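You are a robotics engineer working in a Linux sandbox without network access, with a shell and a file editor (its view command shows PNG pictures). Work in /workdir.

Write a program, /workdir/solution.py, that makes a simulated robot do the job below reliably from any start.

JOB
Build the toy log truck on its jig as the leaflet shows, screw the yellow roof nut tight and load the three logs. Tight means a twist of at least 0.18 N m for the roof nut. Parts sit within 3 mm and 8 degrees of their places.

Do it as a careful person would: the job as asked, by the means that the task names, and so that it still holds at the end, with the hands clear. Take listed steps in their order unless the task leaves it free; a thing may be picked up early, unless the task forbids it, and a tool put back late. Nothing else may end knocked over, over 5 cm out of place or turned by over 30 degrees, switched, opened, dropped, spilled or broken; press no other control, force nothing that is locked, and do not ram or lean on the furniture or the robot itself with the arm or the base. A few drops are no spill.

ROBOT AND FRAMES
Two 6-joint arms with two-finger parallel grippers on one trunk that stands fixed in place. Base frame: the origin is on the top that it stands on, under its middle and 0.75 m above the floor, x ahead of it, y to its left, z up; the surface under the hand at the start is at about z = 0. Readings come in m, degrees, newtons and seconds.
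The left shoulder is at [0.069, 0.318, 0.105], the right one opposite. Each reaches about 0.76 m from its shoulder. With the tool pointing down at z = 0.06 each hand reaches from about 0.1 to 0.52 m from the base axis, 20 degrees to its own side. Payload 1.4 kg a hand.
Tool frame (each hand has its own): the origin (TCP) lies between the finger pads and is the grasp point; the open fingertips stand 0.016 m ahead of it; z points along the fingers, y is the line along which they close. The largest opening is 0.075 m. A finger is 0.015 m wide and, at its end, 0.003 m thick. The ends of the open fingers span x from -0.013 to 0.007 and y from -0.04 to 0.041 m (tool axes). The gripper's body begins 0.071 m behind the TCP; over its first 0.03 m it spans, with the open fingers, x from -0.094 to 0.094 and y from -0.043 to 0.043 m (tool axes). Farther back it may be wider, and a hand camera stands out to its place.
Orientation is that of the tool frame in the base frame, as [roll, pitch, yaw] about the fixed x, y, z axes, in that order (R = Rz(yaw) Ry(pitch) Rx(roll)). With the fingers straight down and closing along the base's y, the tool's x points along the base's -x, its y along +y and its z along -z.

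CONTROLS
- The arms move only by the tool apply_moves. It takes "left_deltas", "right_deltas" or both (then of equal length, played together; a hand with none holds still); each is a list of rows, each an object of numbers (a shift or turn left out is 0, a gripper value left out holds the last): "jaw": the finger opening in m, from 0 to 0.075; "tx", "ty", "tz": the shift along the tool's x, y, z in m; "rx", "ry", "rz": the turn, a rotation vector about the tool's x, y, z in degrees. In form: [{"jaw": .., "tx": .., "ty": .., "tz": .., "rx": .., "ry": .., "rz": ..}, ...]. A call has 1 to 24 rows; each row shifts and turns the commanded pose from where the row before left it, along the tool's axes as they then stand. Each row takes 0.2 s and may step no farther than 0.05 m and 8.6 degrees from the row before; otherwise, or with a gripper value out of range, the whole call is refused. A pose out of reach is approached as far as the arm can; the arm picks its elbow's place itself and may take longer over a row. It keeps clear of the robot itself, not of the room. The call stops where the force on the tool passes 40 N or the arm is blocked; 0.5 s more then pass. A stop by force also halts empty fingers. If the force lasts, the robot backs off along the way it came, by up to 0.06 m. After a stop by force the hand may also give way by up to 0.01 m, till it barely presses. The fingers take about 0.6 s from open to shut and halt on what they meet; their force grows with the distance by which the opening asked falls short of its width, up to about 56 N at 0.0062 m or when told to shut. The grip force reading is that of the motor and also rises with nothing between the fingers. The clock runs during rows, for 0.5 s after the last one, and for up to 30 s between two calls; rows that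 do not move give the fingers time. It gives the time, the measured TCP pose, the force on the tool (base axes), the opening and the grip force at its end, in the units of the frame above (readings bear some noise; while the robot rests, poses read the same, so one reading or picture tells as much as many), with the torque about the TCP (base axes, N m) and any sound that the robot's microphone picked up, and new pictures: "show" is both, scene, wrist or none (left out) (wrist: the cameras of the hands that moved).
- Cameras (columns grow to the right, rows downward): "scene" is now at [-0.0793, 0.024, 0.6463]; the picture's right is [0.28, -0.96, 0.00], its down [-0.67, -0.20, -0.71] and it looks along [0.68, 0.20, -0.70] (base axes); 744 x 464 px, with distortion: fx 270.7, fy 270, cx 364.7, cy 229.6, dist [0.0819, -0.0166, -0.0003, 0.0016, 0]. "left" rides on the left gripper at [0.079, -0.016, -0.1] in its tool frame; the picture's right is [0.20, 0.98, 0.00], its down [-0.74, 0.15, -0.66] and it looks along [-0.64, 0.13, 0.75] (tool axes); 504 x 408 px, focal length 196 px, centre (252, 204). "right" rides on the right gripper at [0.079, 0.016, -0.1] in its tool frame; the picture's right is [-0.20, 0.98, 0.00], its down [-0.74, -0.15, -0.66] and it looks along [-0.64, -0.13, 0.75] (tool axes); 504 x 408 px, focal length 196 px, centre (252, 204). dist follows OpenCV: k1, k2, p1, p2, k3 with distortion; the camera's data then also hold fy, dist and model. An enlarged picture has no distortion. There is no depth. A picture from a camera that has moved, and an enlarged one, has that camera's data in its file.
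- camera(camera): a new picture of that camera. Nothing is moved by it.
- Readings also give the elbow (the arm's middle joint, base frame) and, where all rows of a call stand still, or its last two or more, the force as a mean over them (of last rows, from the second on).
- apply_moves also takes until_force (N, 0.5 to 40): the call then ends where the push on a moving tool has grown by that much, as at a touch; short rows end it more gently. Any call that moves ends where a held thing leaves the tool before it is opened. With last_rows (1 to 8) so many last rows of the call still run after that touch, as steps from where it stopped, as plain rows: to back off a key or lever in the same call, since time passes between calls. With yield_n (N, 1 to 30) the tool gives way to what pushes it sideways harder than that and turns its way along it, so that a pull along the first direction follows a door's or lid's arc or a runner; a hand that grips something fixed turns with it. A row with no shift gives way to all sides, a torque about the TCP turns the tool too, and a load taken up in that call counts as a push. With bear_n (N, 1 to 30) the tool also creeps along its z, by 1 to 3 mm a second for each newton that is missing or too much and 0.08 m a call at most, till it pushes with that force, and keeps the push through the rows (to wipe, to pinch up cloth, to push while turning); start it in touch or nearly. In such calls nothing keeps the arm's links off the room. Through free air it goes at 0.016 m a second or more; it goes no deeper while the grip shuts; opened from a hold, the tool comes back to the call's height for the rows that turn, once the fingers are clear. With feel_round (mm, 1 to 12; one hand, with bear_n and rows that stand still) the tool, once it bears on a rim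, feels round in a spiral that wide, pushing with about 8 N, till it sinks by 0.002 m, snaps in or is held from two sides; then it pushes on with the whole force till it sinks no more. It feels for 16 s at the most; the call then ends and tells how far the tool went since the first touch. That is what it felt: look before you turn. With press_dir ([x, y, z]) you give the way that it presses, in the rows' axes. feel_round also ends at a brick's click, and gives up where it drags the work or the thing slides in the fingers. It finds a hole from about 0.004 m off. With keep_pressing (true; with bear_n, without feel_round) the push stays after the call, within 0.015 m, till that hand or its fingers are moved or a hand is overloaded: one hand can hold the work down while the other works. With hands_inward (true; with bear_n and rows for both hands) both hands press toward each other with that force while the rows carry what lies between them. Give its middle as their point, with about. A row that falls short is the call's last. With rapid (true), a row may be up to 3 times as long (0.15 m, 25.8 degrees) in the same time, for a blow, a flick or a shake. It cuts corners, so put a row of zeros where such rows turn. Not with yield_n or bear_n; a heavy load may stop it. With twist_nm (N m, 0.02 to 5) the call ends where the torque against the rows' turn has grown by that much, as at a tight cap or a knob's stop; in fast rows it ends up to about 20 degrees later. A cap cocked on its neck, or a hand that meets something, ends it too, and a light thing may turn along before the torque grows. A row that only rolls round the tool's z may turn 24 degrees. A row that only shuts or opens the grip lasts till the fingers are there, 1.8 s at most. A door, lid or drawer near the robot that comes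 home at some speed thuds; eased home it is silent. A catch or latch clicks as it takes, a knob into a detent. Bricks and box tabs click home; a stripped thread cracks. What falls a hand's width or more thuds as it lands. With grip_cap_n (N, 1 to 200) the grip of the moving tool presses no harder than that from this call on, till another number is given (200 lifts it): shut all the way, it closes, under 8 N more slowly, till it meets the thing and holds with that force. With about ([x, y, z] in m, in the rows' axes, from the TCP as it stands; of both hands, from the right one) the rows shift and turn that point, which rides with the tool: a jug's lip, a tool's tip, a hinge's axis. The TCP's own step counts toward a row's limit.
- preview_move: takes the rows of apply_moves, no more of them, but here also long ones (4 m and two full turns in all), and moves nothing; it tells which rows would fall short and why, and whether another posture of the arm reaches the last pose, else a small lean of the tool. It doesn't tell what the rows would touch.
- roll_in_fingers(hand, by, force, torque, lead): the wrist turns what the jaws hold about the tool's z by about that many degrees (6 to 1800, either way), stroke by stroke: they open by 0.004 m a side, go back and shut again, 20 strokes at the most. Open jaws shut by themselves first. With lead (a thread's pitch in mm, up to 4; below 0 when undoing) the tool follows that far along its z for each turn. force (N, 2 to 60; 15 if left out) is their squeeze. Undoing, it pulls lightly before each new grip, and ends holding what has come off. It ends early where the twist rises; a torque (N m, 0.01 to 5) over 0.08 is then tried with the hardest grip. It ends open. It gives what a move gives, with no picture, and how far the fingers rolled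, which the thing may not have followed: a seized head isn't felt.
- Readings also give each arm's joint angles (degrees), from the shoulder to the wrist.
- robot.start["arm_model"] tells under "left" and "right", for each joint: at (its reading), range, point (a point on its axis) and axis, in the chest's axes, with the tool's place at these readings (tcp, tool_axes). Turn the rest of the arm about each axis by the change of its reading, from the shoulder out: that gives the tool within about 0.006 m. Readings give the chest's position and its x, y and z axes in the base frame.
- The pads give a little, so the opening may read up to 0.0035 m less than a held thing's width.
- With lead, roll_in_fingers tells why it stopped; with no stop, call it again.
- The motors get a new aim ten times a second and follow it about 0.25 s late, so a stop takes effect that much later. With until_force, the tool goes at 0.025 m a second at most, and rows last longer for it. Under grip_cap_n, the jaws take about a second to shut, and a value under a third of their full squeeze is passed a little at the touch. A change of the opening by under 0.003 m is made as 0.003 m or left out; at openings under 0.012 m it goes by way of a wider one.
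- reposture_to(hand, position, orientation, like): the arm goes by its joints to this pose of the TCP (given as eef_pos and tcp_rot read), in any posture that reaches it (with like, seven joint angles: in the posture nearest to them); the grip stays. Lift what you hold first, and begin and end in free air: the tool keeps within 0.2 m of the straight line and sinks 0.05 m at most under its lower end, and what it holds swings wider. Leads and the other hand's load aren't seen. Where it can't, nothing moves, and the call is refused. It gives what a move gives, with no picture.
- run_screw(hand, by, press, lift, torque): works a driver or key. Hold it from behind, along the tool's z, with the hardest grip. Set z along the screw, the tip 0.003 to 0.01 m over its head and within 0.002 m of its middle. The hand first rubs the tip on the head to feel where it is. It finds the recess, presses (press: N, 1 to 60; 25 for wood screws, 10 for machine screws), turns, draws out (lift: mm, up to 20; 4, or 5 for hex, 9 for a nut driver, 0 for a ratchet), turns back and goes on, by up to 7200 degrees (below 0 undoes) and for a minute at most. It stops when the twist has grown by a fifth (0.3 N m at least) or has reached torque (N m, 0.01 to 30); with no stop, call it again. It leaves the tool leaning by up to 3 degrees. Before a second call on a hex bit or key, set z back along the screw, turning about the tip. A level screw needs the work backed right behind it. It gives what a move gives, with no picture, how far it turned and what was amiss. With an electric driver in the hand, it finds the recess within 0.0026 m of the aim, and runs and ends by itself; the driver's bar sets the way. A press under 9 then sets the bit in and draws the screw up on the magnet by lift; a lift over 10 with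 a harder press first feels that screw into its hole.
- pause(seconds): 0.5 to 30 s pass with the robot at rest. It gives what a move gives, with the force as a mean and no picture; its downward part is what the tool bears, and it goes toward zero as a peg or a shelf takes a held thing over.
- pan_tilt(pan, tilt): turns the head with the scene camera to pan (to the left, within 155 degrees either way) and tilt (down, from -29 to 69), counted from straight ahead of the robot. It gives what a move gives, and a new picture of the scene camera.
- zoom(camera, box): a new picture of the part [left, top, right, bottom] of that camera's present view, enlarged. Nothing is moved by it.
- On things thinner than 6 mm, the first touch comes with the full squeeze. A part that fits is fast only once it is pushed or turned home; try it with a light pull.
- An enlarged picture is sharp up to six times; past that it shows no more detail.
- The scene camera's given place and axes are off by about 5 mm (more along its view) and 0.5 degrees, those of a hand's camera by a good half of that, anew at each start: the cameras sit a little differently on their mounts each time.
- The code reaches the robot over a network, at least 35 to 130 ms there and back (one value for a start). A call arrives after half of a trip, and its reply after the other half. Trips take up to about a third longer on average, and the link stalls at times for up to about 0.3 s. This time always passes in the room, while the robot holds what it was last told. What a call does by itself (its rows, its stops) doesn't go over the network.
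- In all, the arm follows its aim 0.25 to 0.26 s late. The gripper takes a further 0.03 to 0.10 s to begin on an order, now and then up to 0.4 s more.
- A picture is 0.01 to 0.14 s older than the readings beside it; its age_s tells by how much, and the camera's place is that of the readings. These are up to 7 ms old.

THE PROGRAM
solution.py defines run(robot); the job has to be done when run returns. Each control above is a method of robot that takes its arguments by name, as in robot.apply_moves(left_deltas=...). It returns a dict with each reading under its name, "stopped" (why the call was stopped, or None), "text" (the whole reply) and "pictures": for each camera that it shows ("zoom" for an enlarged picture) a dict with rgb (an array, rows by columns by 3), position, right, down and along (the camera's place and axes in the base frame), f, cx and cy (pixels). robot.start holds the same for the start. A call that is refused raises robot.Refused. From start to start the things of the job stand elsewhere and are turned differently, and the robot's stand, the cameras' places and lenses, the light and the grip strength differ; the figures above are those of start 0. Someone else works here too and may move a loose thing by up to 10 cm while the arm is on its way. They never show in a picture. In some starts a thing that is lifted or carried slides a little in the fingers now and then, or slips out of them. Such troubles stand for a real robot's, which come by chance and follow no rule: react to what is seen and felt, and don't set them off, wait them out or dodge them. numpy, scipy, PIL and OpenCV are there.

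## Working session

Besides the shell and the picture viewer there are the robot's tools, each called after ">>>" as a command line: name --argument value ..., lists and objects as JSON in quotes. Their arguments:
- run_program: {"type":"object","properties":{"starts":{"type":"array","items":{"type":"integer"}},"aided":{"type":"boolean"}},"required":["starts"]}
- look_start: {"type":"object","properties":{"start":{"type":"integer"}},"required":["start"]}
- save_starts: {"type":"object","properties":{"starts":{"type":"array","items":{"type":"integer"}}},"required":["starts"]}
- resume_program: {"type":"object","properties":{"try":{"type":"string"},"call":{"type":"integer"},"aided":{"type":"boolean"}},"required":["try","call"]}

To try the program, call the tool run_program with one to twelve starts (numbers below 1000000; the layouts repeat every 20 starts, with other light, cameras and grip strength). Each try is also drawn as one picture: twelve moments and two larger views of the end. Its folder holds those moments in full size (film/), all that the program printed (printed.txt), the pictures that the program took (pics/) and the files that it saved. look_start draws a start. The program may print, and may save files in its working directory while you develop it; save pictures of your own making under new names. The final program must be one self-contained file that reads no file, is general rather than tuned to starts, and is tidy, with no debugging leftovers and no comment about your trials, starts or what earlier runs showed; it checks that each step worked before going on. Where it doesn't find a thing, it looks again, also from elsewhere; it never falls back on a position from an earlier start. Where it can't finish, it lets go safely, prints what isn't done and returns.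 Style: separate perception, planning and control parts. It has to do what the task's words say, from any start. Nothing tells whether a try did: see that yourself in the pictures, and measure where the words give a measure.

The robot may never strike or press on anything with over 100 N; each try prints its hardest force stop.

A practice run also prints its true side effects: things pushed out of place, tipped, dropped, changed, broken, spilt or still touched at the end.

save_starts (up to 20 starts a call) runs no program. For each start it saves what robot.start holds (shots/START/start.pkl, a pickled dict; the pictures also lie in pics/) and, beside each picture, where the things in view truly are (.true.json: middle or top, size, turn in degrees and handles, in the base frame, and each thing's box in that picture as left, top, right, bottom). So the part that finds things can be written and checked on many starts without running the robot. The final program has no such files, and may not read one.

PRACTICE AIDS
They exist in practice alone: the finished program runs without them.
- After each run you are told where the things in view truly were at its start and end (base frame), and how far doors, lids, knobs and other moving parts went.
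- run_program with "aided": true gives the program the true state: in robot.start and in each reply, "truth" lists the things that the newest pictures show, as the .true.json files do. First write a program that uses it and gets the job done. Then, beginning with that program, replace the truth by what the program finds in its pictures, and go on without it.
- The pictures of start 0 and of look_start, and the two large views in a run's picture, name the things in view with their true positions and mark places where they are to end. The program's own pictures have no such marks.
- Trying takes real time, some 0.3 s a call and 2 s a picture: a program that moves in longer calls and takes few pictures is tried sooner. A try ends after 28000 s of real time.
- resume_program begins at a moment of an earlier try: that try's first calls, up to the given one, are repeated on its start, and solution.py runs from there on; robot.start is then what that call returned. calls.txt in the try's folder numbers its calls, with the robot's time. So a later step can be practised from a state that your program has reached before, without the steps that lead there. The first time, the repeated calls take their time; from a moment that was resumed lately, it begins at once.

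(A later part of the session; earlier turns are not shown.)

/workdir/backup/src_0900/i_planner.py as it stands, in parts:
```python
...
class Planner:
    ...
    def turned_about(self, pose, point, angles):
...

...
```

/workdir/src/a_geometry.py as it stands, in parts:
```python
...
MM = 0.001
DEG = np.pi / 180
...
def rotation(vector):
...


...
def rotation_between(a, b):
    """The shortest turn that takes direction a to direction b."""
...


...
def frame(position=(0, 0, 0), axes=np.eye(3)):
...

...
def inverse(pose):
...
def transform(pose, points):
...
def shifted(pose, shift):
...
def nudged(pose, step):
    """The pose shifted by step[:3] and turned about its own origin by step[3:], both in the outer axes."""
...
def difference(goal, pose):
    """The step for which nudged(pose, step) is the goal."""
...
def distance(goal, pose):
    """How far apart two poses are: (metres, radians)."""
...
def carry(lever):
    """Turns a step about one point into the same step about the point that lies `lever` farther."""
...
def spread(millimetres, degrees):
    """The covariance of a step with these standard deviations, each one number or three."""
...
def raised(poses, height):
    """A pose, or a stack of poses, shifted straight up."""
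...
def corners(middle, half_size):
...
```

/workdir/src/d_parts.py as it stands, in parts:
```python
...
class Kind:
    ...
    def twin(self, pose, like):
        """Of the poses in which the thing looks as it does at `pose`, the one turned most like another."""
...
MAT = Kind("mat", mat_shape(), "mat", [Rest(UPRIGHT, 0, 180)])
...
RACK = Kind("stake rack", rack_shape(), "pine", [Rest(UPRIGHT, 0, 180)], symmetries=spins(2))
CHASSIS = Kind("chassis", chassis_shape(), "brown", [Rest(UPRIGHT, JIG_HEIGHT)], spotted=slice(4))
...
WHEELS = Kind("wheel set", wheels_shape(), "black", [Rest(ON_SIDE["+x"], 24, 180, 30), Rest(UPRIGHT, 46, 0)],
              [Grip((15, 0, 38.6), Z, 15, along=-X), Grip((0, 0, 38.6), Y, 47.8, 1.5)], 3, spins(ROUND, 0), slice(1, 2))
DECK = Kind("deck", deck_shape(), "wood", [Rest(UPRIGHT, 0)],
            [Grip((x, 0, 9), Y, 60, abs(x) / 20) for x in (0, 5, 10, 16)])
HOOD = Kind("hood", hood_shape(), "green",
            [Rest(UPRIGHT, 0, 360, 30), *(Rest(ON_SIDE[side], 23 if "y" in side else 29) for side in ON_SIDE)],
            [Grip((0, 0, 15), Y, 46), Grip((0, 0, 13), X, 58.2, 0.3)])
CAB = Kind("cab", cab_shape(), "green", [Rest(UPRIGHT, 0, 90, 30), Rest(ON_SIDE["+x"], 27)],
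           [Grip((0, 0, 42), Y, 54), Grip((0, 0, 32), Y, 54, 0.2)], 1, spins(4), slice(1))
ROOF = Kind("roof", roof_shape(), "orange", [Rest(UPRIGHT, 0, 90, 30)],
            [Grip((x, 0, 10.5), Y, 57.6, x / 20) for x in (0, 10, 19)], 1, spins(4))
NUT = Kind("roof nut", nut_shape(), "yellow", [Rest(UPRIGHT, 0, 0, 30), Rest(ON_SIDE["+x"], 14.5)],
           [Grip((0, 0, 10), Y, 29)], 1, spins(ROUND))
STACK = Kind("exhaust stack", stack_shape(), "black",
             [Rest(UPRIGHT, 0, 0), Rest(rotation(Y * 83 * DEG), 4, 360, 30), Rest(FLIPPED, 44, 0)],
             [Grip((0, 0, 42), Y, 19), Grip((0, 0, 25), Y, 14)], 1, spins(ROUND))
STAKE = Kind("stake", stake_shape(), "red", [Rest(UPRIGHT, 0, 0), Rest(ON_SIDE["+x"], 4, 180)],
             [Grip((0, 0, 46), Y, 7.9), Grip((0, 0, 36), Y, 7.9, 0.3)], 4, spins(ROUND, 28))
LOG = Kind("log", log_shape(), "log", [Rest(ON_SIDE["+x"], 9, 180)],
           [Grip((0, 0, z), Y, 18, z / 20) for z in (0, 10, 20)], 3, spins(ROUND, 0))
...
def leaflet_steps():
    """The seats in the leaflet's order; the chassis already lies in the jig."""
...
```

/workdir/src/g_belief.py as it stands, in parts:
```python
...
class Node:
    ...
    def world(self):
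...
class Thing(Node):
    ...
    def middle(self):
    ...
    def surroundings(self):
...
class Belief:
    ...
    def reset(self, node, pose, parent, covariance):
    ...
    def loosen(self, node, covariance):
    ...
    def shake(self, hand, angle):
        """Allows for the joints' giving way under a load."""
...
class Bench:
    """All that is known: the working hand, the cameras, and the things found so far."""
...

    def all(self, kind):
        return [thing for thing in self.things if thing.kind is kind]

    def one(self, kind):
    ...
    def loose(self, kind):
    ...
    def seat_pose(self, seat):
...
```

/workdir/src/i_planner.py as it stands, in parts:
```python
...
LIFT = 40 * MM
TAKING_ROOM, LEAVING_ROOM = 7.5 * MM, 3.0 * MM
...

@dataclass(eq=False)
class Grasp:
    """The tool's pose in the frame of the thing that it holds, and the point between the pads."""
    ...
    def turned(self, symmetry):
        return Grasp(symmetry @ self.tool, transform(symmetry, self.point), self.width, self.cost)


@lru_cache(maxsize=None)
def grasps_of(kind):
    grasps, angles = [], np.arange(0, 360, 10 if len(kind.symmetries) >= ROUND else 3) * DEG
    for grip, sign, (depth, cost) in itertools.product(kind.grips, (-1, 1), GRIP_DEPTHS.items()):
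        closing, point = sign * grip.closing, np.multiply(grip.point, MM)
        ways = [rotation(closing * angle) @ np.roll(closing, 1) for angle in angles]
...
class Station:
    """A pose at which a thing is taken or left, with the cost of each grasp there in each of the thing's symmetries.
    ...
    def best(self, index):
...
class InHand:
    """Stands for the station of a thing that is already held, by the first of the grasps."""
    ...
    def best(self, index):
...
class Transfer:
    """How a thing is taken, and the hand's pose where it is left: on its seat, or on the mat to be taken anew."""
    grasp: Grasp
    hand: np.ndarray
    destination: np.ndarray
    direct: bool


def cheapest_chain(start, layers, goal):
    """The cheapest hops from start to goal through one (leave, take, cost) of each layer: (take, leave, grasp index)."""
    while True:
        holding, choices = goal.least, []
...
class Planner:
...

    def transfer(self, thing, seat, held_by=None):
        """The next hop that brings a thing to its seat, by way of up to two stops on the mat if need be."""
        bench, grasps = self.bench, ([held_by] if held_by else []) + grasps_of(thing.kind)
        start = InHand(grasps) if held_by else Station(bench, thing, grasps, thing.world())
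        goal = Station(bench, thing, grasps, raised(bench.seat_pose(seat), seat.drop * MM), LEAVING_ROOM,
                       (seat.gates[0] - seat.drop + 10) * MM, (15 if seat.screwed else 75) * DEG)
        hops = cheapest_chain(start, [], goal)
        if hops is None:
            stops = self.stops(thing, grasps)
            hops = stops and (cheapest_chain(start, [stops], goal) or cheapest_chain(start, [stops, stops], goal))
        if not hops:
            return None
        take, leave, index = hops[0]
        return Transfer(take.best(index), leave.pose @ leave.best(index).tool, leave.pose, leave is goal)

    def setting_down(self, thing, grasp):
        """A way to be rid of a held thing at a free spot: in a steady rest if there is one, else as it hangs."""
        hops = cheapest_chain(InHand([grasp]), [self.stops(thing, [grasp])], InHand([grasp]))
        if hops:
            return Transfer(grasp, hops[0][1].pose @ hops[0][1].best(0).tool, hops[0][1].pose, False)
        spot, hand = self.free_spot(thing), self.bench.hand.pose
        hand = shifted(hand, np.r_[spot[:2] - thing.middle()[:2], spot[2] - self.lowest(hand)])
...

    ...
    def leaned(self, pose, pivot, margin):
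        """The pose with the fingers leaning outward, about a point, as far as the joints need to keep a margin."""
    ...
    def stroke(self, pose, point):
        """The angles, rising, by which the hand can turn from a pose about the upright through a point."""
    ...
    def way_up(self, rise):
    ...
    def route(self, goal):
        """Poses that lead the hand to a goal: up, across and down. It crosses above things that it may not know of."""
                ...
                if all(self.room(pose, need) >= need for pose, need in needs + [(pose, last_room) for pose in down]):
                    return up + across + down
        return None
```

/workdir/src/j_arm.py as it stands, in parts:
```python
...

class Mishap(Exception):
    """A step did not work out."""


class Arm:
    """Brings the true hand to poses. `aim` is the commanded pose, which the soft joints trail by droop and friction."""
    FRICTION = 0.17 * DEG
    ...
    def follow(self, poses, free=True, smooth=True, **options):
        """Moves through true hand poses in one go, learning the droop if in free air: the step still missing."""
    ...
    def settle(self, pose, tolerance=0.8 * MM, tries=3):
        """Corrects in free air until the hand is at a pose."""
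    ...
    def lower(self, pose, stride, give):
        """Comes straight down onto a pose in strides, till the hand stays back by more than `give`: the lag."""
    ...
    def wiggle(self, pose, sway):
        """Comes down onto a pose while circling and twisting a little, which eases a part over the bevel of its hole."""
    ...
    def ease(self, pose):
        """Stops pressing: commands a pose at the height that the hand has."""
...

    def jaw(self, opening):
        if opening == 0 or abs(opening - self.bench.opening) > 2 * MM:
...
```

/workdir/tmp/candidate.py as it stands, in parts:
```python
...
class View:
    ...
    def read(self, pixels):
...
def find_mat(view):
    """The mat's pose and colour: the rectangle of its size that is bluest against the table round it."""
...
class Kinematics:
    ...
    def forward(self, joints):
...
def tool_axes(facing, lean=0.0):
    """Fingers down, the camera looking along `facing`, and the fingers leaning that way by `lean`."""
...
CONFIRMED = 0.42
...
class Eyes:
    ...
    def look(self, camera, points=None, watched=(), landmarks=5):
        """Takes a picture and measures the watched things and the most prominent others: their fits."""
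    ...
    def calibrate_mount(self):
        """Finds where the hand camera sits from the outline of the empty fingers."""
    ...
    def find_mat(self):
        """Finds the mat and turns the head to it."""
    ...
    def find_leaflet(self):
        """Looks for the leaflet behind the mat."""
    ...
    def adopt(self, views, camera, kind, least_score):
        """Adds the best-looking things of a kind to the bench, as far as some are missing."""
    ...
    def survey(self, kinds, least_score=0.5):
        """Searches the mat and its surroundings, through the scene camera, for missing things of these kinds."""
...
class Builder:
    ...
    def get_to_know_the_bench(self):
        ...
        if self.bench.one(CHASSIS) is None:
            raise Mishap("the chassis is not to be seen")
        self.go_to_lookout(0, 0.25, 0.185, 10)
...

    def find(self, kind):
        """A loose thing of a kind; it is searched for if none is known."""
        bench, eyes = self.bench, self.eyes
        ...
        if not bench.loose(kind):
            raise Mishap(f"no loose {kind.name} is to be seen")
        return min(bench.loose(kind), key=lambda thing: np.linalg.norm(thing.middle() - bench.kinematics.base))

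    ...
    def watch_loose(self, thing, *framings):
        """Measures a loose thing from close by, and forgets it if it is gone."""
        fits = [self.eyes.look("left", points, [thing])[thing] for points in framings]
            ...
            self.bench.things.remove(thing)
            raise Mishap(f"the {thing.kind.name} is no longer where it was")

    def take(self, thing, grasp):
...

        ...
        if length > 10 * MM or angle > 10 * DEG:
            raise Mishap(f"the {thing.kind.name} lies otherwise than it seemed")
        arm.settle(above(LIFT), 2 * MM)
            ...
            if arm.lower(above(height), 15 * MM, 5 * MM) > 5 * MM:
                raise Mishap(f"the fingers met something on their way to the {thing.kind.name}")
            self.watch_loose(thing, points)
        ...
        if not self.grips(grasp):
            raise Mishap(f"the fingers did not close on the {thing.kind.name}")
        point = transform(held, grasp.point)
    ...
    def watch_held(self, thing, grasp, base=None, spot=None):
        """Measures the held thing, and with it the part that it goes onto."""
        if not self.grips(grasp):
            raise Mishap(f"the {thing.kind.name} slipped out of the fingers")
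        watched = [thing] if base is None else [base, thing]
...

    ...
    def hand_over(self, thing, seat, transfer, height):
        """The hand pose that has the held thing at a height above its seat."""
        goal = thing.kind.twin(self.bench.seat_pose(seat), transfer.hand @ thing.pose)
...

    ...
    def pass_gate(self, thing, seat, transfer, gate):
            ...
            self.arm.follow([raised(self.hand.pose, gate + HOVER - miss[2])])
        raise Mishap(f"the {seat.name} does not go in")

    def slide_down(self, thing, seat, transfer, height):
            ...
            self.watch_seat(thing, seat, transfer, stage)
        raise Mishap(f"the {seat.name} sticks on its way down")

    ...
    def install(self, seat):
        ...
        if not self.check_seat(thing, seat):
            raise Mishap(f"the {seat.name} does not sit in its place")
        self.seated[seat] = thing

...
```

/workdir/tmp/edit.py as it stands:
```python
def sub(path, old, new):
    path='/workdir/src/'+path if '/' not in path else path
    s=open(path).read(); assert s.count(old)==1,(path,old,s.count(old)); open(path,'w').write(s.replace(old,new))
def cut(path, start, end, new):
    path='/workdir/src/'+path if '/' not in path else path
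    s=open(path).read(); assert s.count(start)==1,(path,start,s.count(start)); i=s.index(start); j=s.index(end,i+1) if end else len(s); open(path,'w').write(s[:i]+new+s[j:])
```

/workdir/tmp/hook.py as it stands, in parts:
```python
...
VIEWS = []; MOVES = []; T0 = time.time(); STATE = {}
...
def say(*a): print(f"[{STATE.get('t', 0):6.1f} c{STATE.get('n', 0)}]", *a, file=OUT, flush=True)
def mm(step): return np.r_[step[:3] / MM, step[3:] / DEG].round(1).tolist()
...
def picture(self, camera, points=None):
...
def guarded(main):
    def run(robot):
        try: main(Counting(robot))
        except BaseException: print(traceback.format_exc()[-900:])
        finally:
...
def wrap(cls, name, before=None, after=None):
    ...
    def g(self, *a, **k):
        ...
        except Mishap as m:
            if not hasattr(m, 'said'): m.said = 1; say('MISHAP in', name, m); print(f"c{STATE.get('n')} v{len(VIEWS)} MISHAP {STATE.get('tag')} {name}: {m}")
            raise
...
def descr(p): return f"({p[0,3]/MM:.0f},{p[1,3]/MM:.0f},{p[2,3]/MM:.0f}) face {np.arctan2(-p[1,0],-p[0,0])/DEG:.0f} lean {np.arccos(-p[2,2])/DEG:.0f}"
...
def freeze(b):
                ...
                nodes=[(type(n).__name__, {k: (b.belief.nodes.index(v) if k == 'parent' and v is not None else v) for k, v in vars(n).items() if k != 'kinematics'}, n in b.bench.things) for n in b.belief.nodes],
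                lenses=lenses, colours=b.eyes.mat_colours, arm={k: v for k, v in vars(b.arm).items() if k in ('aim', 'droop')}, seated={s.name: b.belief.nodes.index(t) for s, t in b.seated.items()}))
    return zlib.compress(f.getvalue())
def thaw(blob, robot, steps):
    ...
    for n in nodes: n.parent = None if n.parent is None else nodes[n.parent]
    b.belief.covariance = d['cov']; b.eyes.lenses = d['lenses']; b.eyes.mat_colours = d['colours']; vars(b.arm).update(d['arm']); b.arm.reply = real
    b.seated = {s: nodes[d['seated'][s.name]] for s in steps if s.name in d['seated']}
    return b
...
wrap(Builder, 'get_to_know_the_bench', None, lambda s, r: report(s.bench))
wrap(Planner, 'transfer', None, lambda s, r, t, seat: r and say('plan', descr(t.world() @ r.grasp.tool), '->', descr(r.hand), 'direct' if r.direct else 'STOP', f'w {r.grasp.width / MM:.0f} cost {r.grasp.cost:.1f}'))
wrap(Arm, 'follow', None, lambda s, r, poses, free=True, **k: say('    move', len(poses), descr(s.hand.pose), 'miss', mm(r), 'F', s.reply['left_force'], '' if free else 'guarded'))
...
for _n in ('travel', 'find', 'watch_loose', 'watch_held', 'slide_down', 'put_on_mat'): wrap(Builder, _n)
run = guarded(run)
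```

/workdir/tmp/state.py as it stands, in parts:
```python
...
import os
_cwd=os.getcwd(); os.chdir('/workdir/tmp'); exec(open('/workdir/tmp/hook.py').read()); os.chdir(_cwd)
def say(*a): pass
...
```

```bash
cd /workdir; cat > tmp/e1.py <<'EOF'
exec(open('/workdir/tmp/edit.py').read())
sub('i_planner.py','''        hops = cheapest_chain(InHand([grasp]), [self.stops(thing, [grasp])], InHand([grasp]))
''','''        stops = self.stops(thing, [grasp])
        hops = stops and cheapest_chain(InHand([grasp]), [stops], InHand([grasp]))
''')
cut('i_planner.py','    def transfer(self, thing, seat, held_by=None):','    def setting_down','''    def seat_station(self, thing, seat, grasps):
        return Station(self.bench, thing, grasps, raised(self.bench.seat_pose(seat), seat.drop * MM), LEAVING_ROOM,
                       (seat.gates[0] - seat.drop + 10) * MM, (15 if seat.screwed else 75) * DEG)

    def transfer(self, thing, seat, held_by=None):
        """The next hop that brings a thing to its seat, by way of up to two stops on the mat if need be."""
        grasps = ([held_by] if held_by else []) + grasps_of(thing.kind)
        start = InHand(grasps) if held_by else Station(self.bench, thing, grasps, thing.world())
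        goal = self.seat_station(thing, seat, grasps)
        hops = cheapest_chain(start, [], goal)
        if hops is None:
            stops = self.stops(thing, grasps)
            hops = stops and (cheapest_chain(start, [stops], goal) or cheapest_chain(start, [stops, stops], goal))
        if not hops:
            raise Mishap(f"no way is found to bring the {seat.name} from where it is to its place")
        return Transfer.of(*hops[0], direct=len(hops) == 1)

    def grip_in_place(self, thing, seat):
        """How the hand can hold a thing that is on its seat."""
        station = self.seat_station(thing, seat, grasps_of(thing.kind))
        hops = cheapest_chain(station, [], station)
        if hops is None:
            raise Mishap(f"the {seat.name} cannot be gripped in its place")
        return Transfer.of(*hops[0], direct=True)

''')
sub('i_planner.py','return Transfer(grasp, hops[0][1].pose @ hops[0][1].best(0).tool, hops[0][1].pose, False)','return Transfer.of(*hops[0], direct=False)')
sub('i_planner.py','''    direct: bool
''','''    direct: bool

    @classmethod
    def of(cls, take, leave, index, direct):
        return cls(take.best(index), leave.pose @ leave.best(index).tool, leave.pose, direct)
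''')
sub('i_planner.py','''@dataclass(eq=False)
class Grasp:''','''class Mishap(Exception):
    """A step did not work out."""


@dataclass(eq=False)
class Grasp:''')
sub('j_arm.py','''class Mishap(Exception):
    """A step did not work out."""


''','')
sub('i_planner.py','''        return Grasp(symmetry @ self.tool, transform(symmetry, self.point), self.width, self.cost)
''','''        return Grasp(symmetry @ self.tool, transform(symmetry, self.point), self.width, self.cost)

    def slid(self, thing):
        """The grasp as it is now that the held thing has slid and turned between the pads."""
        planned = inverse(self.tool)
        step = difference(thing.kind.twin(thing.pose, planned), planned) * (1, 0, 1, 0, 1, 0)
        return Grasp(inverse(nudged(planned, step)), self.point, self.width, 0.0)
''')
sub('i_planner.py','''                    return up + across + down
        return None''','''                    return up + across + down
        raise Mishap("the hand has no free way")''')
sub('j_arm.py','''    def jaw(self, opening):''','''    def twist(self):
        """The torque with which the hand turns clockwise, seen from above."""
        return self.reply["left_moment"][2]

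    def jaw(self, opening):''')
EOF
python tmp/e1.py
cat > src/k_job.py <<'EOF'


# ======================================================================================================
# Control: the job
# ======================================================================================================

KINDS = (CHASSIS, RACK, CAB, DECK, WHEELS, HOOD, ROOF, NUT, STACK, STAKE, LOG)
LOOKOUTS = ((75, 0.33), (-45, 0.38), (5, 0.34))
HOVER, ENTRY, PRESS = 3 * MM, 7 * MM, 4 * MM
SWAYS = np.array([1.5, 2.0, 2.5, 3.0]) * MM
NUDGED = spread((0.4, 0.4, 0.02), (0.02, 0.02, 0.2))
SNUG, TIGHT = 0.12, 0.32
MOST_MISHAPS = 8


class Builder:
    def __init__(self, robot):
        self.bench = Bench(robot.start)
        self.belief, self.hand = self.bench.belief, self.bench.hand
        self.eyes, self.planner, self.arm = Eyes(robot, self.bench), Planner(self.bench), Arm(robot, self.bench)
        self.seated, self.grasp = {}, None

    # ---- Getting about and finding things ----

    def travel(self, pose):
        self.arm.follow(self.planner.route(pose))

    def back_off(self, height):
        self.arm.follow(self.planner.way_up(height))

    def go_to_lookout(self, azimuth, reach, height=0.21, lean=20):
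        place = self.bench.kinematics.base * (1, 1, 0) + rotation(Z * azimuth * DEG) @ (reach, 0, height)
        self.travel(frame(place, tool_axes(azimuth * DEG, lean * DEG)))

    def get_to_know_the_bench(self):
        eyes = self.eyes
        for lookout in LOOKOUTS:
            self.go_to_lookout(*lookout)
            if self.bench.one(MAT) is None:
                if not eyes.find_mat():
                    continue
                eyes.find_leaflet()
            eyes.survey(KINDS)
            eyes.look("left", landmarks=9)
        if self.bench.one(CHASSIS) is None:
            raise Mishap("the chassis is not to be seen")
        self.go_to_lookout(0, 0.25, 0.185, 10)
        eyes.look("left", landmarks=9)
        for opening in (0.025, 0.075):
            self.arm.jaw(opening)
            eyes.calibrate_mount()

    def keep_track(self):
        """Forgets loose things that no longer show in their places, and looks for all that is missing."""
        bench = self.bench
        for kind in KINDS[1:]:
            for thing in bench.loose(kind):
                if thing.missed:
                    bench.forget(thing)
        if any(len(bench.all(kind)) < kind.count for kind in KINDS):
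            self.eyes.survey(KINDS)

    def find(self, kind):
        """A loose thing of a kind; it is searched for if none is known."""
        bench, eyes = self.bench, self.eyes
        self.keep_track()
        for lookout in LOOKOUTS:
            if not bench.loose(kind):
                self.go_to_lookout(*lookout)
                eyes.survey([kind])
            if not bench.loose(kind):
                eyes.adopt([eyes.picture("left")], "left", kind, 0.5)
        if not bench.loose(kind):
            raise Mishap(f"no loose {kind.name} is to be seen")
        return min(bench.loose(kind), key=lambda thing: np.linalg.norm(thing.middle() - bench.kinematics.base))

    # ---- Taking ----

    def watch_loose(self, thing, *framings):
        """Measures a loose thing from close by, and forgets it if it is gone."""
        fits = [self.eyes.look("left", points, [thing])[thing] for points in framings]
        if max(fit.support for fit in fits) < CONFIRMED:
            self.bench.forget(thing)
            raise Mishap(f"the {thing.kind.name} is no longer where it was")

    def take(self, thing, grasp):
        arm, hand = self.arm, self.hand
        planned, tool = thing.world(), thing.world() @ grasp.tool

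        def above(height):
            return self.within_reach(raised(thing.kind.twin(thing.world(), planned) @ grasp.tool, height))

        arm.jaw(grasp.opening(TAKING_ROOM))
        self.travel(above(LIFT))
        self.watch_loose(thing, None, thing.surroundings())
        length, angle = distance(above(0), tool)
        if length > 10 * MM or angle > 10 * DEG:
            raise Mishap(f"the {thing.kind.name} lies otherwise than it seemed")
        arm.settle(above(LIFT), 2 * MM)
        for height, points in ((11 * MM, None), (0, thing.surroundings())):
            if arm.lower(above(height), 15 * MM, 5 * MM) > 5 * MM:
                raise Mishap(f"the fingers met something on their way to the {thing.kind.name}")
            self.watch_loose(thing, points)
        arm.settle(above(0), MM, 2)
        held = inverse(hand.pose) @ thing.kind.twin(thing.world(), planned)
        self.grip(thing, grasp)
        point = transform(held, grasp.point)
        square_up = rotation_between(held[:3, :3] @ grasp.tool[:3, 1], Y)
        held = frame(point * (1, 0, 1), square_up) @ frame(-point) @ held
        lever = carry(held[:3, 3] - point)
        self.belief.reset(thing, held, hand, lever @ spread((0.6, 0.3, 0.6), (0.6, 1.2, 0.6)) @ lever.T)
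        thing.supports, self.grasp = {}, grasp
        arm.follow([self.within_reach(raised(hand.pose, height)) for height in (LIFT / 2, LIFT)])
        self.watch_held(thing)

    def within_reach(self, pose, pivot=None):
        return self.planner.leaned(pose, pose[:3, 3] if pivot is None else pivot, 2 * DEG)

    def grips(self, grasp):
        return -4.5 * MM < self.bench.opening - grasp.width < 2.5 * MM

    def grip(self, thing, grasp):
        self.arm.jaw(0)
        if not self.grips(grasp):
            raise Mishap(f"the fingers did not close on the {thing.kind.name}")

    def watch_held(self, thing, base=None, spot=None):
        """Measures the held thing, and with it the part that it goes onto."""
        if not self.grips(self.grasp):
            raise Mishap(f"the {thing.kind.name} slipped")
        watched = [thing] if base is None else [base, thing]
        self.eyes.look("left", None, watched)
        if spot is not None:
            self.eyes.look("left", corners(spot, 0.022), watched, 2)
            self.eyes.look("scene", corners(spot, 0.05), watched, 3)
        length, angle = distance(self.grasp.slid(thing).tool, self.grasp.tool)
        if length > 5 * MM or angle > 7 * DEG:
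            self.grasp = self.grasp.slid(thing)
            raise Mishap(f"the {thing.kind.name} slid in the fingers")

    # ---- Leaving ----

    def hand_over(self, thing, seat, transfer, height):
        """The hand pose that has the held thing at a height above its seat."""
        goal = raised(thing.kind.twin(self.bench.seat_pose(seat), transfer.hand @ thing.pose), height)
        return self.within_reach(goal @ inverse(thing.pose), goal[:3, 3])

    def off_seat(self, thing, seat, point=None):
        """The step from a seat to where a thing is, in the axes of the seat's base, about its middle or another point."""
        local = frame(thing.shape.middle if point is None else point)
        step = difference(thing.world() @ local, thing.kind.twin(self.bench.seat_pose(seat), thing.world()) @ local)
        return (step.reshape(2, 3) @ self.bench.one(seat.base).world()[:3, :3]).ravel()

    def height_over(self, thing, seat):
        return self.off_seat(thing, seat, np.multiply(seat.lead, MM))[2]

    def watch_seat(self, thing, seat, height):
        self.belief.loosen(self.bench.one(CHASSIS), NUDGED)
        self.belief.shake(self.hand, 0.12 * DEG)
        self.watch_held(thing, self.bench.one(seat.base), self.bench.seat_pose(seat)[:3, 3] + Z * (height + 8 * MM))

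    def line_up(self, thing, seat, transfer, height):
        for _ in range(4):
            self.arm.settle(self.hand_over(thing, seat, transfer, height), tries=2)
            self.watch_seat(thing, seat, height)
            miss = difference(self.hand_over(thing, seat, transfer, height), self.hand.pose)
            if np.linalg.norm(miss[:2]) < MM and np.linalg.norm(miss[3:]) < DEG:
                break

    def pass_gate(self, thing, seat, transfer, gate):
        """Lines the thing up just above a height where it must enter, and eases it in."""
        for attempt, sway in enumerate(SWAYS):
            self.line_up(thing, seat, transfer, gate + HOVER)
            self.arm.wiggle(self.hand_over(thing, seat, transfer, gate - ENTRY - attempt * 1.5 * MM), sway)
            self.watch_seat(thing, seat, gate - ENTRY)
            if self.height_over(thing, seat) < gate - 4.2 * MM:
                return
            self.arm.follow([raised(self.hand.pose, gate + HOVER - self.off_seat(thing, seat)[2])])
        raise Mishap(f"the {seat.name} does not go in")

    def slide_down(self, thing, seat, transfer, height, tolerance):
        """Lowers a thing that has entered, looking now and then; where it is held up it is wiggled."""
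        sways, sway = iter(SWAYS), 0
        while (remaining := self.height_over(thing, seat) - height) > tolerance:
            stage = height + max(remaining - 25 * MM, 0)
            goal = self.hand_over(thing, seat, transfer, stage or -PRESS)
            if sway:
                self.arm.wiggle(goal, sway)
            else:
                self.arm.lower(goal, 13 * MM, 2 * PRESS)
            self.watch_seat(thing, seat, stage)
            held_up = self.height_over(thing, seat) - stage > tolerance
            sway = next(sways, None) if held_up else 0
            if sway is None:
                raise Mishap(f"the {seat.name} sticks on its way down")

    def let_go(self, thing, parent):
        pose = thing.world() if parent is None else inverse(parent.world()) @ thing.world()
        self.arm.ease(self.hand.pose)
        self.arm.jaw(round(min(self.bench.opening + 2 * LEAVING_ROOM + MM, 0.075), 3))
        self.belief.reset(thing, pose, parent, spread(1, 1))
        thing.supports, self.grasp = {}, None
        self.back_off(35 * MM)

    def put_on_seat(self, thing, seat, transfer):
        gates = [gate * MM for gate in seat.gates]
        self.travel(self.hand_over(thing, seat, transfer, gates[0] + 10 * MM))
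        self.watch_seat(thing, seat, gates[0] + 10 * MM)
        if seat.screwed:
            self.start_thread(thing, seat, transfer, gates[0])
        else:
            for gate in gates:
                if gate < gates[0]:
                    self.slide_down(thing, seat, transfer, gate + HOVER + 2 * MM, 4 * MM)
                self.pass_gate(thing, seat, transfer, gate)
            self.slide_down(thing, seat, transfer, seat.drop * MM, 2.5 * MM if seat.drop else 1.3 * MM)
        self.let_go(thing, self.bench.one(CHASSIS))

    def put_on_mat(self, thing, transfer):
        def above(height):
            goal = raised(thing.kind.twin(transfer.destination, transfer.hand @ thing.pose), height)
            return self.within_reach(goal @ inverse(thing.pose))

        self.travel(above(LIFT))
        for height, stride, give in ((10 * MM, 10 * MM, 4 * MM), (-1.5 * MM, 3 * MM, 2 * MM)):
            self.eyes.look("left", None, [thing])
            self.arm.lower(above(height), stride, give)
        self.let_go(thing, None)
        self.bench.forget(thing)

    def check_seat(self, thing, seat, height=0.0):
        """Makes sure that a thing that was let go sits in its place; if so it is taken to be level there."""
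        chassis = self.bench.one(CHASSIS)
        nominal = inverse(chassis.world()) @ raised(thing.kind.twin(self.bench.seat_pose(seat), thing.world()), height)
        self.belief.loosen(chassis, NUDGED)
        self.belief.reset(thing, nominal, chassis, spread(1.2, 1.2))
        views = (("left", None), ("left", thing.surroundings()), ("scene", thing.surroundings()))
        support = max(self.eyes.look(camera, points, [thing])[thing].support for camera, points in views)
        miss = self.off_seat(thing, seat) - np.r_[Z * height, 0, 0, 0]
        if support < CONFIRMED or np.linalg.norm(miss[:3]) > 2.8 * MM or np.linalg.norm(miss[3:]) > 6 * DEG:
            self.belief.reset(thing, thing.world(), None, spread(2, 2))
            thing.missed = int(support < CONFIRMED)
            raise Mishap(f"the {seat.name} does not sit in its place")
        step = difference(thing.pose, nominal) * (1, 1, 0, 0, 0, 1)
        self.belief.reset(thing, nudged(nominal, step), chassis, spread((0.4, 0.4, 0.2), (0.2, 0.2, 0.4)))

    # ---- The nut ----

    def turn_hand(self, pose, point, angles, **options):
        """Turns the hand about the upright through a point, to angles that count from a pose."""
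        self.arm.follow([turned_about(pose, point, Z * angle) for angle in angles], **options)

    def start_thread(self, nut, seat, transfer, gate):
        """Sets the nut on the post's tip, turns it back till the thread's start is passed, and then forward."""
        self.line_up(nut, seat, transfer, gate + HOVER)
        pose, point = self.hand_over(nut, seat, transfer, gate - PRESS), self.bench.seat_pose(seat)[:3, 3]
        self.arm.wiggle(pose, SWAYS[0])
        self.watch_seat(nut, seat, gate)
        if self.height_over(nut, seat) > gate + MM or np.linalg.norm(self.off_seat(nut, seat)[:2]) > 2 * MM:
            raise Mishap(f"the {seat.name} is not on the post")
        angles = self.planner.stroke(pose, point)
        self.turn_hand(pose, point, angles[angles >= 0], free=False)
        self.turn_hand(pose, point, angles[::-1], free=False, twist_nm=SNUG)
        self.watch_seat(nut, seat, gate)

    def watch_nut(self, nut):
        self.belief.loosen(self.bench.one(CHASSIS), NUDGED)
        self.belief.loosen(nut, spread((0, 0, 0.6), 0))
        self.belief.shake(self.hand, 0.12 * DEG)
        for camera in ("left", "scene"):
            self.eyes.look(camera, corners(nut.middle(), 0.045), [nut], 3)

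    def screw_down(self, nut, seat):
        """Turns the nut stroke by stroke till it is snug on the roof, and then tightens it."""
        arm, grip, snug = self.arm, self.planner.grip_in_place(nut, seat), False

        def middle_of_stroke():
            return shifted(grip.hand, nut.world()[:3, 3] - grip.destination[:3, 3])

        arm.jaw(grip.grasp.opening(4.5 * MM))
        self.travel(self.within_reach(raised(middle_of_stroke(), 25 * MM)))
        self.watch_nut(nut)
        arm.lower(middle_of_stroke(), 15 * MM, 5 * MM)
        for _ in range(24):
            angles = self.planner.stroke(middle_of_stroke(), nut.middle())
            now = difference(self.hand.pose, middle_of_stroke())[5]
            self.turn_hand(middle_of_stroke(), nut.middle(), [*angles[angles > now], angles[-1]])
            self.watch_nut(nut)
            arm.settle(turned_about(middle_of_stroke(), nut.middle(), Z * angles[-1]), MM, 2)
            self.grip(nut, grip.grasp)
            if snug:
                tight = self.tighten(middle_of_stroke(), nut.middle(), angles[::-1])
            else:
                self.turn_hand(raised(middle_of_stroke(), -MM), nut.middle(), angles[::-1], free=False, twist_nm=SNUG)
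                stopped, tight = arm.reply["stopped"], False
                self.watch_nut(nut)
                snug = stopped and self.height_over(nut, seat) < 1.5 * MM
            arm.jaw(grip.grasp.opening(4.5 * MM))
            if tight:
                return self.back_off(35 * MM)
        raise Mishap(f"the {seat.name} does not get tight")

    def tighten(self, pose, point, angles):
        """Turns on in small steps, reading the twist at rest after each: whether it got tight."""
        for angle in np.arange(angles[0], angles[-1], -2 * DEG)[1:]:
            self.turn_hand(pose, point, [angle], free=False)
            if self.arm.twist() > TIGHT:
                return True
        return False

    # ---- The steps ----

    def install(self, seat):
        """Brings a part to its seat, or one hop nearer."""
        thing = self.bench.one(seat.kind)
        if not (seat.screwed and thing and thing.parent is self.bench.one(CHASSIS)):
            thing = self.bench.held() or self.find(seat.kind)
            transfer = self.planner.transfer(thing, seat, self.grasp)
            if self.grasp is None:
                self.take(thing, transfer.grasp)
            if not transfer.direct:
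                return self.put_on_mat(thing, transfer)
            self.put_on_seat(thing, seat, transfer)
        if seat.screwed:
            self.check_seat(thing, seat, self.height_over(thing, seat))
            self.screw_down(thing, seat)
        self.check_seat(thing, seat)
        self.seated[seat] = thing

    def recover(self, seat, keep_hold):
        """Gets the hand out into free air after a mishap; a part that it still holds is kept or set down on the mat."""
        bench, thing = self.bench, self.bench.held()
        if thing is not None and bench.opening < 3 * MM:
            bench.forget(thing)
            thing = self.grasp = None
        if thing is None:
            self.arm.jaw(round(min(bench.opening + 2 * LEAVING_ROOM, 0.075), 3))
            return self.back_off(LIFT)
        clear = (seat.gates[0] + 10) * MM
        if np.linalg.norm(self.off_seat(thing, seat)[:2]) < 15 * MM and self.height_over(thing, seat) < clear:
            self.travel(self.hand_over(thing, seat, Transfer(self.grasp, self.hand.pose, None, True), clear))
        if not (keep_hold and self.grips(self.grasp)):
            self.put_on_mat(thing, self.planner.setting_down(thing, self.grasp))

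    def complete(self, seat):
        """Tries a step till it has worked; after too many mishaps the last one is passed on."""
        for attempt in itertools.count(1):
            try:
                self.install(seat)
            except Mishap as mishap:
                print(f"{seat.name}: {mishap}")
                self.recover(seat, keep_hold=attempt % 3 and attempt < MOST_MISHAPS)
                if attempt >= MOST_MISHAPS:
                    raise
            if seat in self.seated:
                return

    def build(self, steps):
        self.get_to_know_the_bench()
        for seat in steps:
            if seat not in self.seated:
                self.complete(seat)
        self.go_to_lookout(*LOOKOUTS[0])


def run(robot):
    Builder(robot).build(leaflet_steps())
EOF
cat > tmp/e1.py <<'EOF'
exec(open('/workdir/tmp/edit.py').read())
sub('g_belief.py','''    def all(self, kind):''','''    def forget(self, thing):
        self.things.remove(thing)

    def all(self, kind):''')
H='/workdir/tmp/hook.py'
cut(H,"wrap(Planner, 'transfer'","run = guarded(run)","""wrap(Planner, 'transfer', None, lambda s, r, t, seat, g=None: say('plan', 'HELD' if g else '', descr(t.world() @ r.grasp.tool), '->', descr(r.hand), 'direct' if r.direct else 'STOP', f'w {r.grasp.width / MM:.0f} cost {r.grasp.cost:.1f}'))
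wrap(Arm, 'follow', None, lambda s, r, poses, free=True, smooth=True, **k: say('    move' if smooth else '    wiggle', len(poses), descr(s.hand.pose), 'miss', mm(r), 'F', s.reply['left_force'], 'Mz', s.reply['left_moment'][2], '' if free else 'guarded', s.reply['stopped'] or ''))
wrap(Arm, 'jaw', None, lambda s, r, w: say('    jaw', w, s.bench.opening))
def inhand(s, t): return mm(difference(t.kind.twin(t.pose, inverse(s.grasp.tool)), inverse(s.grasp.tool)))
wrap(Builder, 'take', None, lambda s, r, t, g: say('taken', inhand(s, t)))
wrap(Builder, 'watch_seat', None, lambda s, r, t, seat, h: say('  seat', f'h {h / MM:.1f} lead {s.height_over(t, seat) / MM:.1f}', mm(s.off_seat(t, seat)), 'in hand', inhand(s, t)))
wrap(Builder, 'watch_nut', None, lambda s, r, t: say('  nut', (t.pose[:3, 3] / MM).round(2)))
wrap(Builder, 'pass_gate', lambda s, t, seat, tr, g: say('gate', g))
wrap(Builder, 'check_seat', None, lambda s, r, t, seat, h=0: say('CHECK', seat.name, mm(s.off_seat(t, seat))))
wrap(Builder, 'recover', lambda s, seat, keep_hold: say('RECOVER', keep_hold))
wrap(Bench, 'forget', lambda s, t: say('forget', t.kind.name, (t.middle() / MM).round(0), t.missed))
wrap(Bench, 'add', None, lambda s, t, *a, **k: say('found', t.kind.name, (t.middle() / MM).round(0), t.world()[:3, 2]))
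for _n in ('travel', 'find', 'watch_loose', 'watch_held', 'slide_down', 'put_on_mat', 'screw_down'): wrap(Builder, _n)
""")
sub(H,"""say('MISHAP in', name, m); print(f"c{STATE.get('n')} v{len(VIEWS)} MISHAP {STATE.get('tag')} {name}: {m}")""","""say('MISHAP in', name, m); print(f"c{STATE.get('n')} v{len(VIEWS)}", end=' ')""")
sub(H,"print(traceback.format_exc()[-900:])","print(traceback.format_exc()[-300:]); say(traceback.format_exc())")
sub(H,"seated={s.name:","grasp=b.grasp, seated={s.name:")
sub(H,"b.arm.reply = real\n","b.arm.reply = real; b.grasp = d.get('grasp')\n")
EOF
python tmp/e1.py; echo "TIGHT = 1.5" > tmp/x_strip.py; python tmp/resume.py 014_start1 427 tmp/x_strip.py; sed -n '425,429p' runs/014_start1/calls.txt | cut -c1-150
```

```text
2282 solution.py
425 387.3 s zoom
426 387.6 s zoom
427 387.8 s zoom
428 390.8 s apply_moves
429 396.0 s apply_moves
```

>>> resume_program --try "014_start1" --call 427

```text
start 1: the program ran to its end; ended at 424 s after 34 calls; force stops 0; side effects: truck nut is still touched; picture: runs/015_start1/film.png
truly, at the start (base frame, m): wheel set middle [0.262, 0.529, 0.035], turned -90.0 degrees; wheel set middle [0.262, 0.614, 0.035], turned -90.0 degrees; wheel set middle [0.262, 0.699, 0.035], turned -90.0 degrees; truck deck middle [0.37, 0.661, 0.019], turned 87.0 degrees; truck cab middle [0.441, 0.37, 0.043], turned -1.0 degrees; truck hood middle [0.486, 0.44, 0.025], turned -5.0 degrees; cab roof middle [0.492, 0.645, 0.019], turned -11.0 degrees; exhaust stack middle [0.462, 0.129, 0.033], turned 177.0 degrees; load stake middle [0.247, 0.08, 0.039], turned -90.0 degrees; load stake middle [0.297, 0.08, 0.039], turned -90.0 degrees; load stake middle [0.347, 0.08, 0.039], turned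 -90.0 degrees; load stake middle [0.397, 0.08, 0.039], turned -90.0 degrees; toy log middle [0.267, -0.032, 0.02], turned -151.0 degrees; toy log middle [0.337, -0.032, 0.02], turned -150.0 degrees; toy log middle [0.407, -0.032, 0.02], turned -148.0 degrees; roof nut middle [0.271, 0.184, 0.022], turned -90.0 degrees
truly, at the end (base frame, m): wheel set middle [0.342, 0.424, 0.036], turned -90.0 degrees; wheel set middle [0.342, 0.364, 0.036], turned -90.0 degrees; wheel set middle [0.342, 0.239, 0.036], turned 90.0 degrees; truck deck middle [0.343, 0.33, 0.051], turned -90.0 degrees; truck cab middle [0.342, 0.289, 0.091], turned -1.0 degrees; truck hood middle [0.342, 0.232, 0.073], turned -92.0 degrees; cab roof middle [0.342, 0.29, 0.119], turned -91.0 degrees; exhaust stack middle [0.462, 0.129, 0.033], turned 177.0 degrees; load stake middle [0.247, 0.08, 0.039], turned -90.0 degrees; load stake middle [0.297, 0.08, 0.039], turned -90.0 degrees; load stake middle [0.347, 0.08, 0.039], turned -90.0 degrees; load stake middle [0.397, 0.08, 0.039], turned -90.0 degrees; toy log middle [0.267, -0.032, 0.02], turned 179.0 degrees; toy log middle [0.337, -0.032, 0.02], turned 178.0 degrees; toy log middle [0.407, -0.032, 0.02], turned 1.0 degrees; roof nut middle [0.342, 0.288, 0.154], turned 11.0 degrees
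c460 v17 roof nut: the roof nut slid in the fingers
^^^^^^^^^^^^^^^^^^^^^^^^^^^^^^^^^^^^^^^^^^^^^^^^^^^^^^^^^^^^^^^^^^^^^^^^^^^^^^^^^^^^^^^^^^^^^^^^^^^^^^^^^^^^^^^^^^^^^^^^^^^^^^^^^^^^^^^^^^^^^^^^^^^^^^^^^^^^^^^^^^^^^^^^^^^^^^^^^^^^^^^^^^^^^^^^^^^^^^
_pickle.PicklingError: Can't pickle <class '<run_path>.Grasp'>: import of module '<run_path>' failed

cpu 7s wall 432s calls 461 pics 17
```

```bash
cd /workdir; cut -c1-190 runs/015_start1/log.txt | sed -n '18,60p'
```

```text
[ 406.4 c443]   v4 left f196 wheel 0.55/166 d1.2,0.2; hood 0.51/175 d0.1,0.1; roof  0.72/31 d0.3,0.1; cab 0.84/65 d0.3,0.1; roof 0.79/24 d0.1,0.1
[ 406.4 c443] taken [0.6, 0.1, -0.0, -0.0, 0.3, 0.0]
[ 411.9 c444]     move 43 (336,287,167) face -12 lean 11 miss [1.1, 2.4, -2.2, 0.8, 0.2, 0.8] F [1.7, 0.0, 1.5] Mz -0.07  
[ 411.9 c445]   v5 left f196 wheel 0.55/114 d0.9,0.2; wheel 0.55/95 d0.5,0.2; wheel 0.49/125 d0.4,0.1; roof  0.85/31 d0.1,0.1; log 0.61/54 d1.1,0.2; cab 0.57/57 d0.1,0.1
[ 411.9 c446]   v6 left f687 roof  0.46/110 d0.1,0.4; roof 0.49/337 d0.3,0.3
[ 411.9 c447]   v7 scene f1718 wheel 0.75/216 d0.2,0.0; wheel 0.72/192 d0.0,0.0; cab 0.86/196 d0.1,0.0; roof  0.78/40 d0.2,0.1
[ 411.9 c447]   seat h 18.0 lead 21.1 [3.0, -1.7, 21.1, 0.1, -0.4, -0.0] in hand [0.8, 0.2, -0.2, -0.1, 0.6, 0.0]
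[ 413.7 c448]     move 1 (337,290,159) face -11 lean 10 miss [-0.2, -1.6, -1.3, -0.1, -0.1, -0.4] F [-0.9, -0.1, 1.1] Mz -0.05  
[ 414.7 c449]     move 1 (336,289,158) face -11 lean 10 miss [0.3, -0.3, 0.2, -0.0, -0.2, -0.2] F [-0.6, 0.8, -0.9] Mz 0.02  
[ 414.7 c450]   v8 left f196 wheel 0.52/112 d1.2,0.2; wheel 0.53/100 d0.3,0.0; wheel 0.52/125 d0.2,0.1; roof  0.85/32 d0.0,0.1; cab 0.57/61 d0.2,0.1; deck 0.83/199 d0.2,0.1
[ 414.7 c451]   v9 left f687 roof  0.44/112 d0.1,0.1; roof 0.51/327 d0.2,0.3
[ 414.7 c452]   v10 scene f1718 wheel 0.74/206 d0.1,0.0; wheel 0.74/191 d0.0,0.0; cab 0.86/204 d0.1,0.0; roof  0.82/37 d0.2,0.2
[ 414.7 c452]   seat h 11.0 lead 11.3 [-1.6, -0.3, 11.3, 0.1, 0.0, -0.0] in hand [0.8, 0.2, -0.2, -0.2, 0.4, 0.0]
[ 416.5 c453]     move 1 (337,289,158) face -11 lean 10 miss [0.1, -0.4, 0.2, -0.1, 0.0, -0.1] F [-1.4, 0.0, -0.8] Mz 0.04  
[ 416.5 c454]   v11 left f196 wheel 0.50/117 d0.3,0.1; wheel 0.55/97 d0.3,0.1; wheel 0.52/123 d0.1,0.0; roof  0.83/32 d0.0,0.0; cab 0.59/61 d0.1,0.0; deck 0.83/200 d0.2,0.1
[ 416.5 c455]   v12 left f687 roof  0.45/112 d0.0,0.1; roof 0.51/327 d0.1,0.2
[ 416.5 c456]   v13 scene f1718 wheel 0.73/204 d0.1,0.0; wheel 0.73/192 d0.0,0.0; cab 0.86/204 d0.1,0.0; roof  0.84/37 d0.1,0.2
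[ 416.5 c456]   seat h 11.0 lead 10.9 [-0.1, 0.1, 10.9, 0.1, 0.0, -0.0] in hand [0.8, 0.3, -0.2, -0.2, 0.3, 0.0]
[ 422.6 c457]     wiggle 23 (339,288,155) face -11 lean 12 miss [-2.6, 0.5, -4.0, -0.1, 1.4, -0.0] F [2.1, 0.2, 3.1] Mz 0.01 guarded 
[ 422.6 c458]   v14 left f196 wheel 0.56/120 d0.7,0.1; wheel 0.61/101 d0.9,0.3; wheel 0.50/133 d0.3,0.0; roof  0.89/31 d3.1,4.3; cab 0.66/64 d0.1,0.0; deck 0.81/207 d0.1,0.1
[ 422.6 c459]   v15 left f685 roof  0.59/104 d0.8,1.2; roof 0.52/327 d0.2,0.2
[ 422.6 c460]   v16 scene f1716 wheel 0.72/200 d0.9,0.1; wheel 0.67/191 d0.2,0.1; cab 0.87/203 d0.3,0.2; roof  0.82/40 d0.1,0.4
[ 422.6 c460] MISHAP in watch_held the roof nut slid in the fingers
[ 422.6 c460] RECOVER True
[ 424.4 c461]     move 2 (341,285,163) face -11 lean 6 miss [0.1, 1.5, 2.8, 0.1, -0.3, 0.1] F [-4.8, -0.1, -3.5] Mz 0.0  
[ 424.4 c461] Traceback (most recent call last):
  File "solution.py", line 2217, in run
    try: main(Counting(robot))
         ~~~~^^^^^^^^^^^^^^^^^
  File "solution.py", line 2280, in main
    STATE['n'] = 427; steps = leaflet_steps(); b = thaw(base64.b64decode(BLOB), robot, steps); b.get_to_know_the_bench = lambda: None; b.build(steps)
                                                                                                                                       ~~~~~~~^^^^^^^
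  File "solution.py", line 2158, in build
    self.complete(seat)
    ~~~~~~~~~~~~~^^^^^^
  File "solution.py", line 2145, in complete
    self.install(seat)
    ~~~~~~~~~~~~^^^^^^
  File "solution.py", line 2228, in g
    if before: before(self, *a, **k)
               ~~~~~~^^^^^^^^^^^^^^^
  File "solution.py", line 2259, in _tag
    def _tag(self, seat): STATE['tag'] = seat.name; open(f"state_{STATE.get('n', 0)}.bin", 'wb').write(freeze(self)); say('=====', seat.name, f'cpu {time.process_time():.0f} wall {time.time(
```

```bash
cd /workdir; python tmp/show.py 015_start1 2 1.3 12 15 13 16
```

```text
(no output)
```

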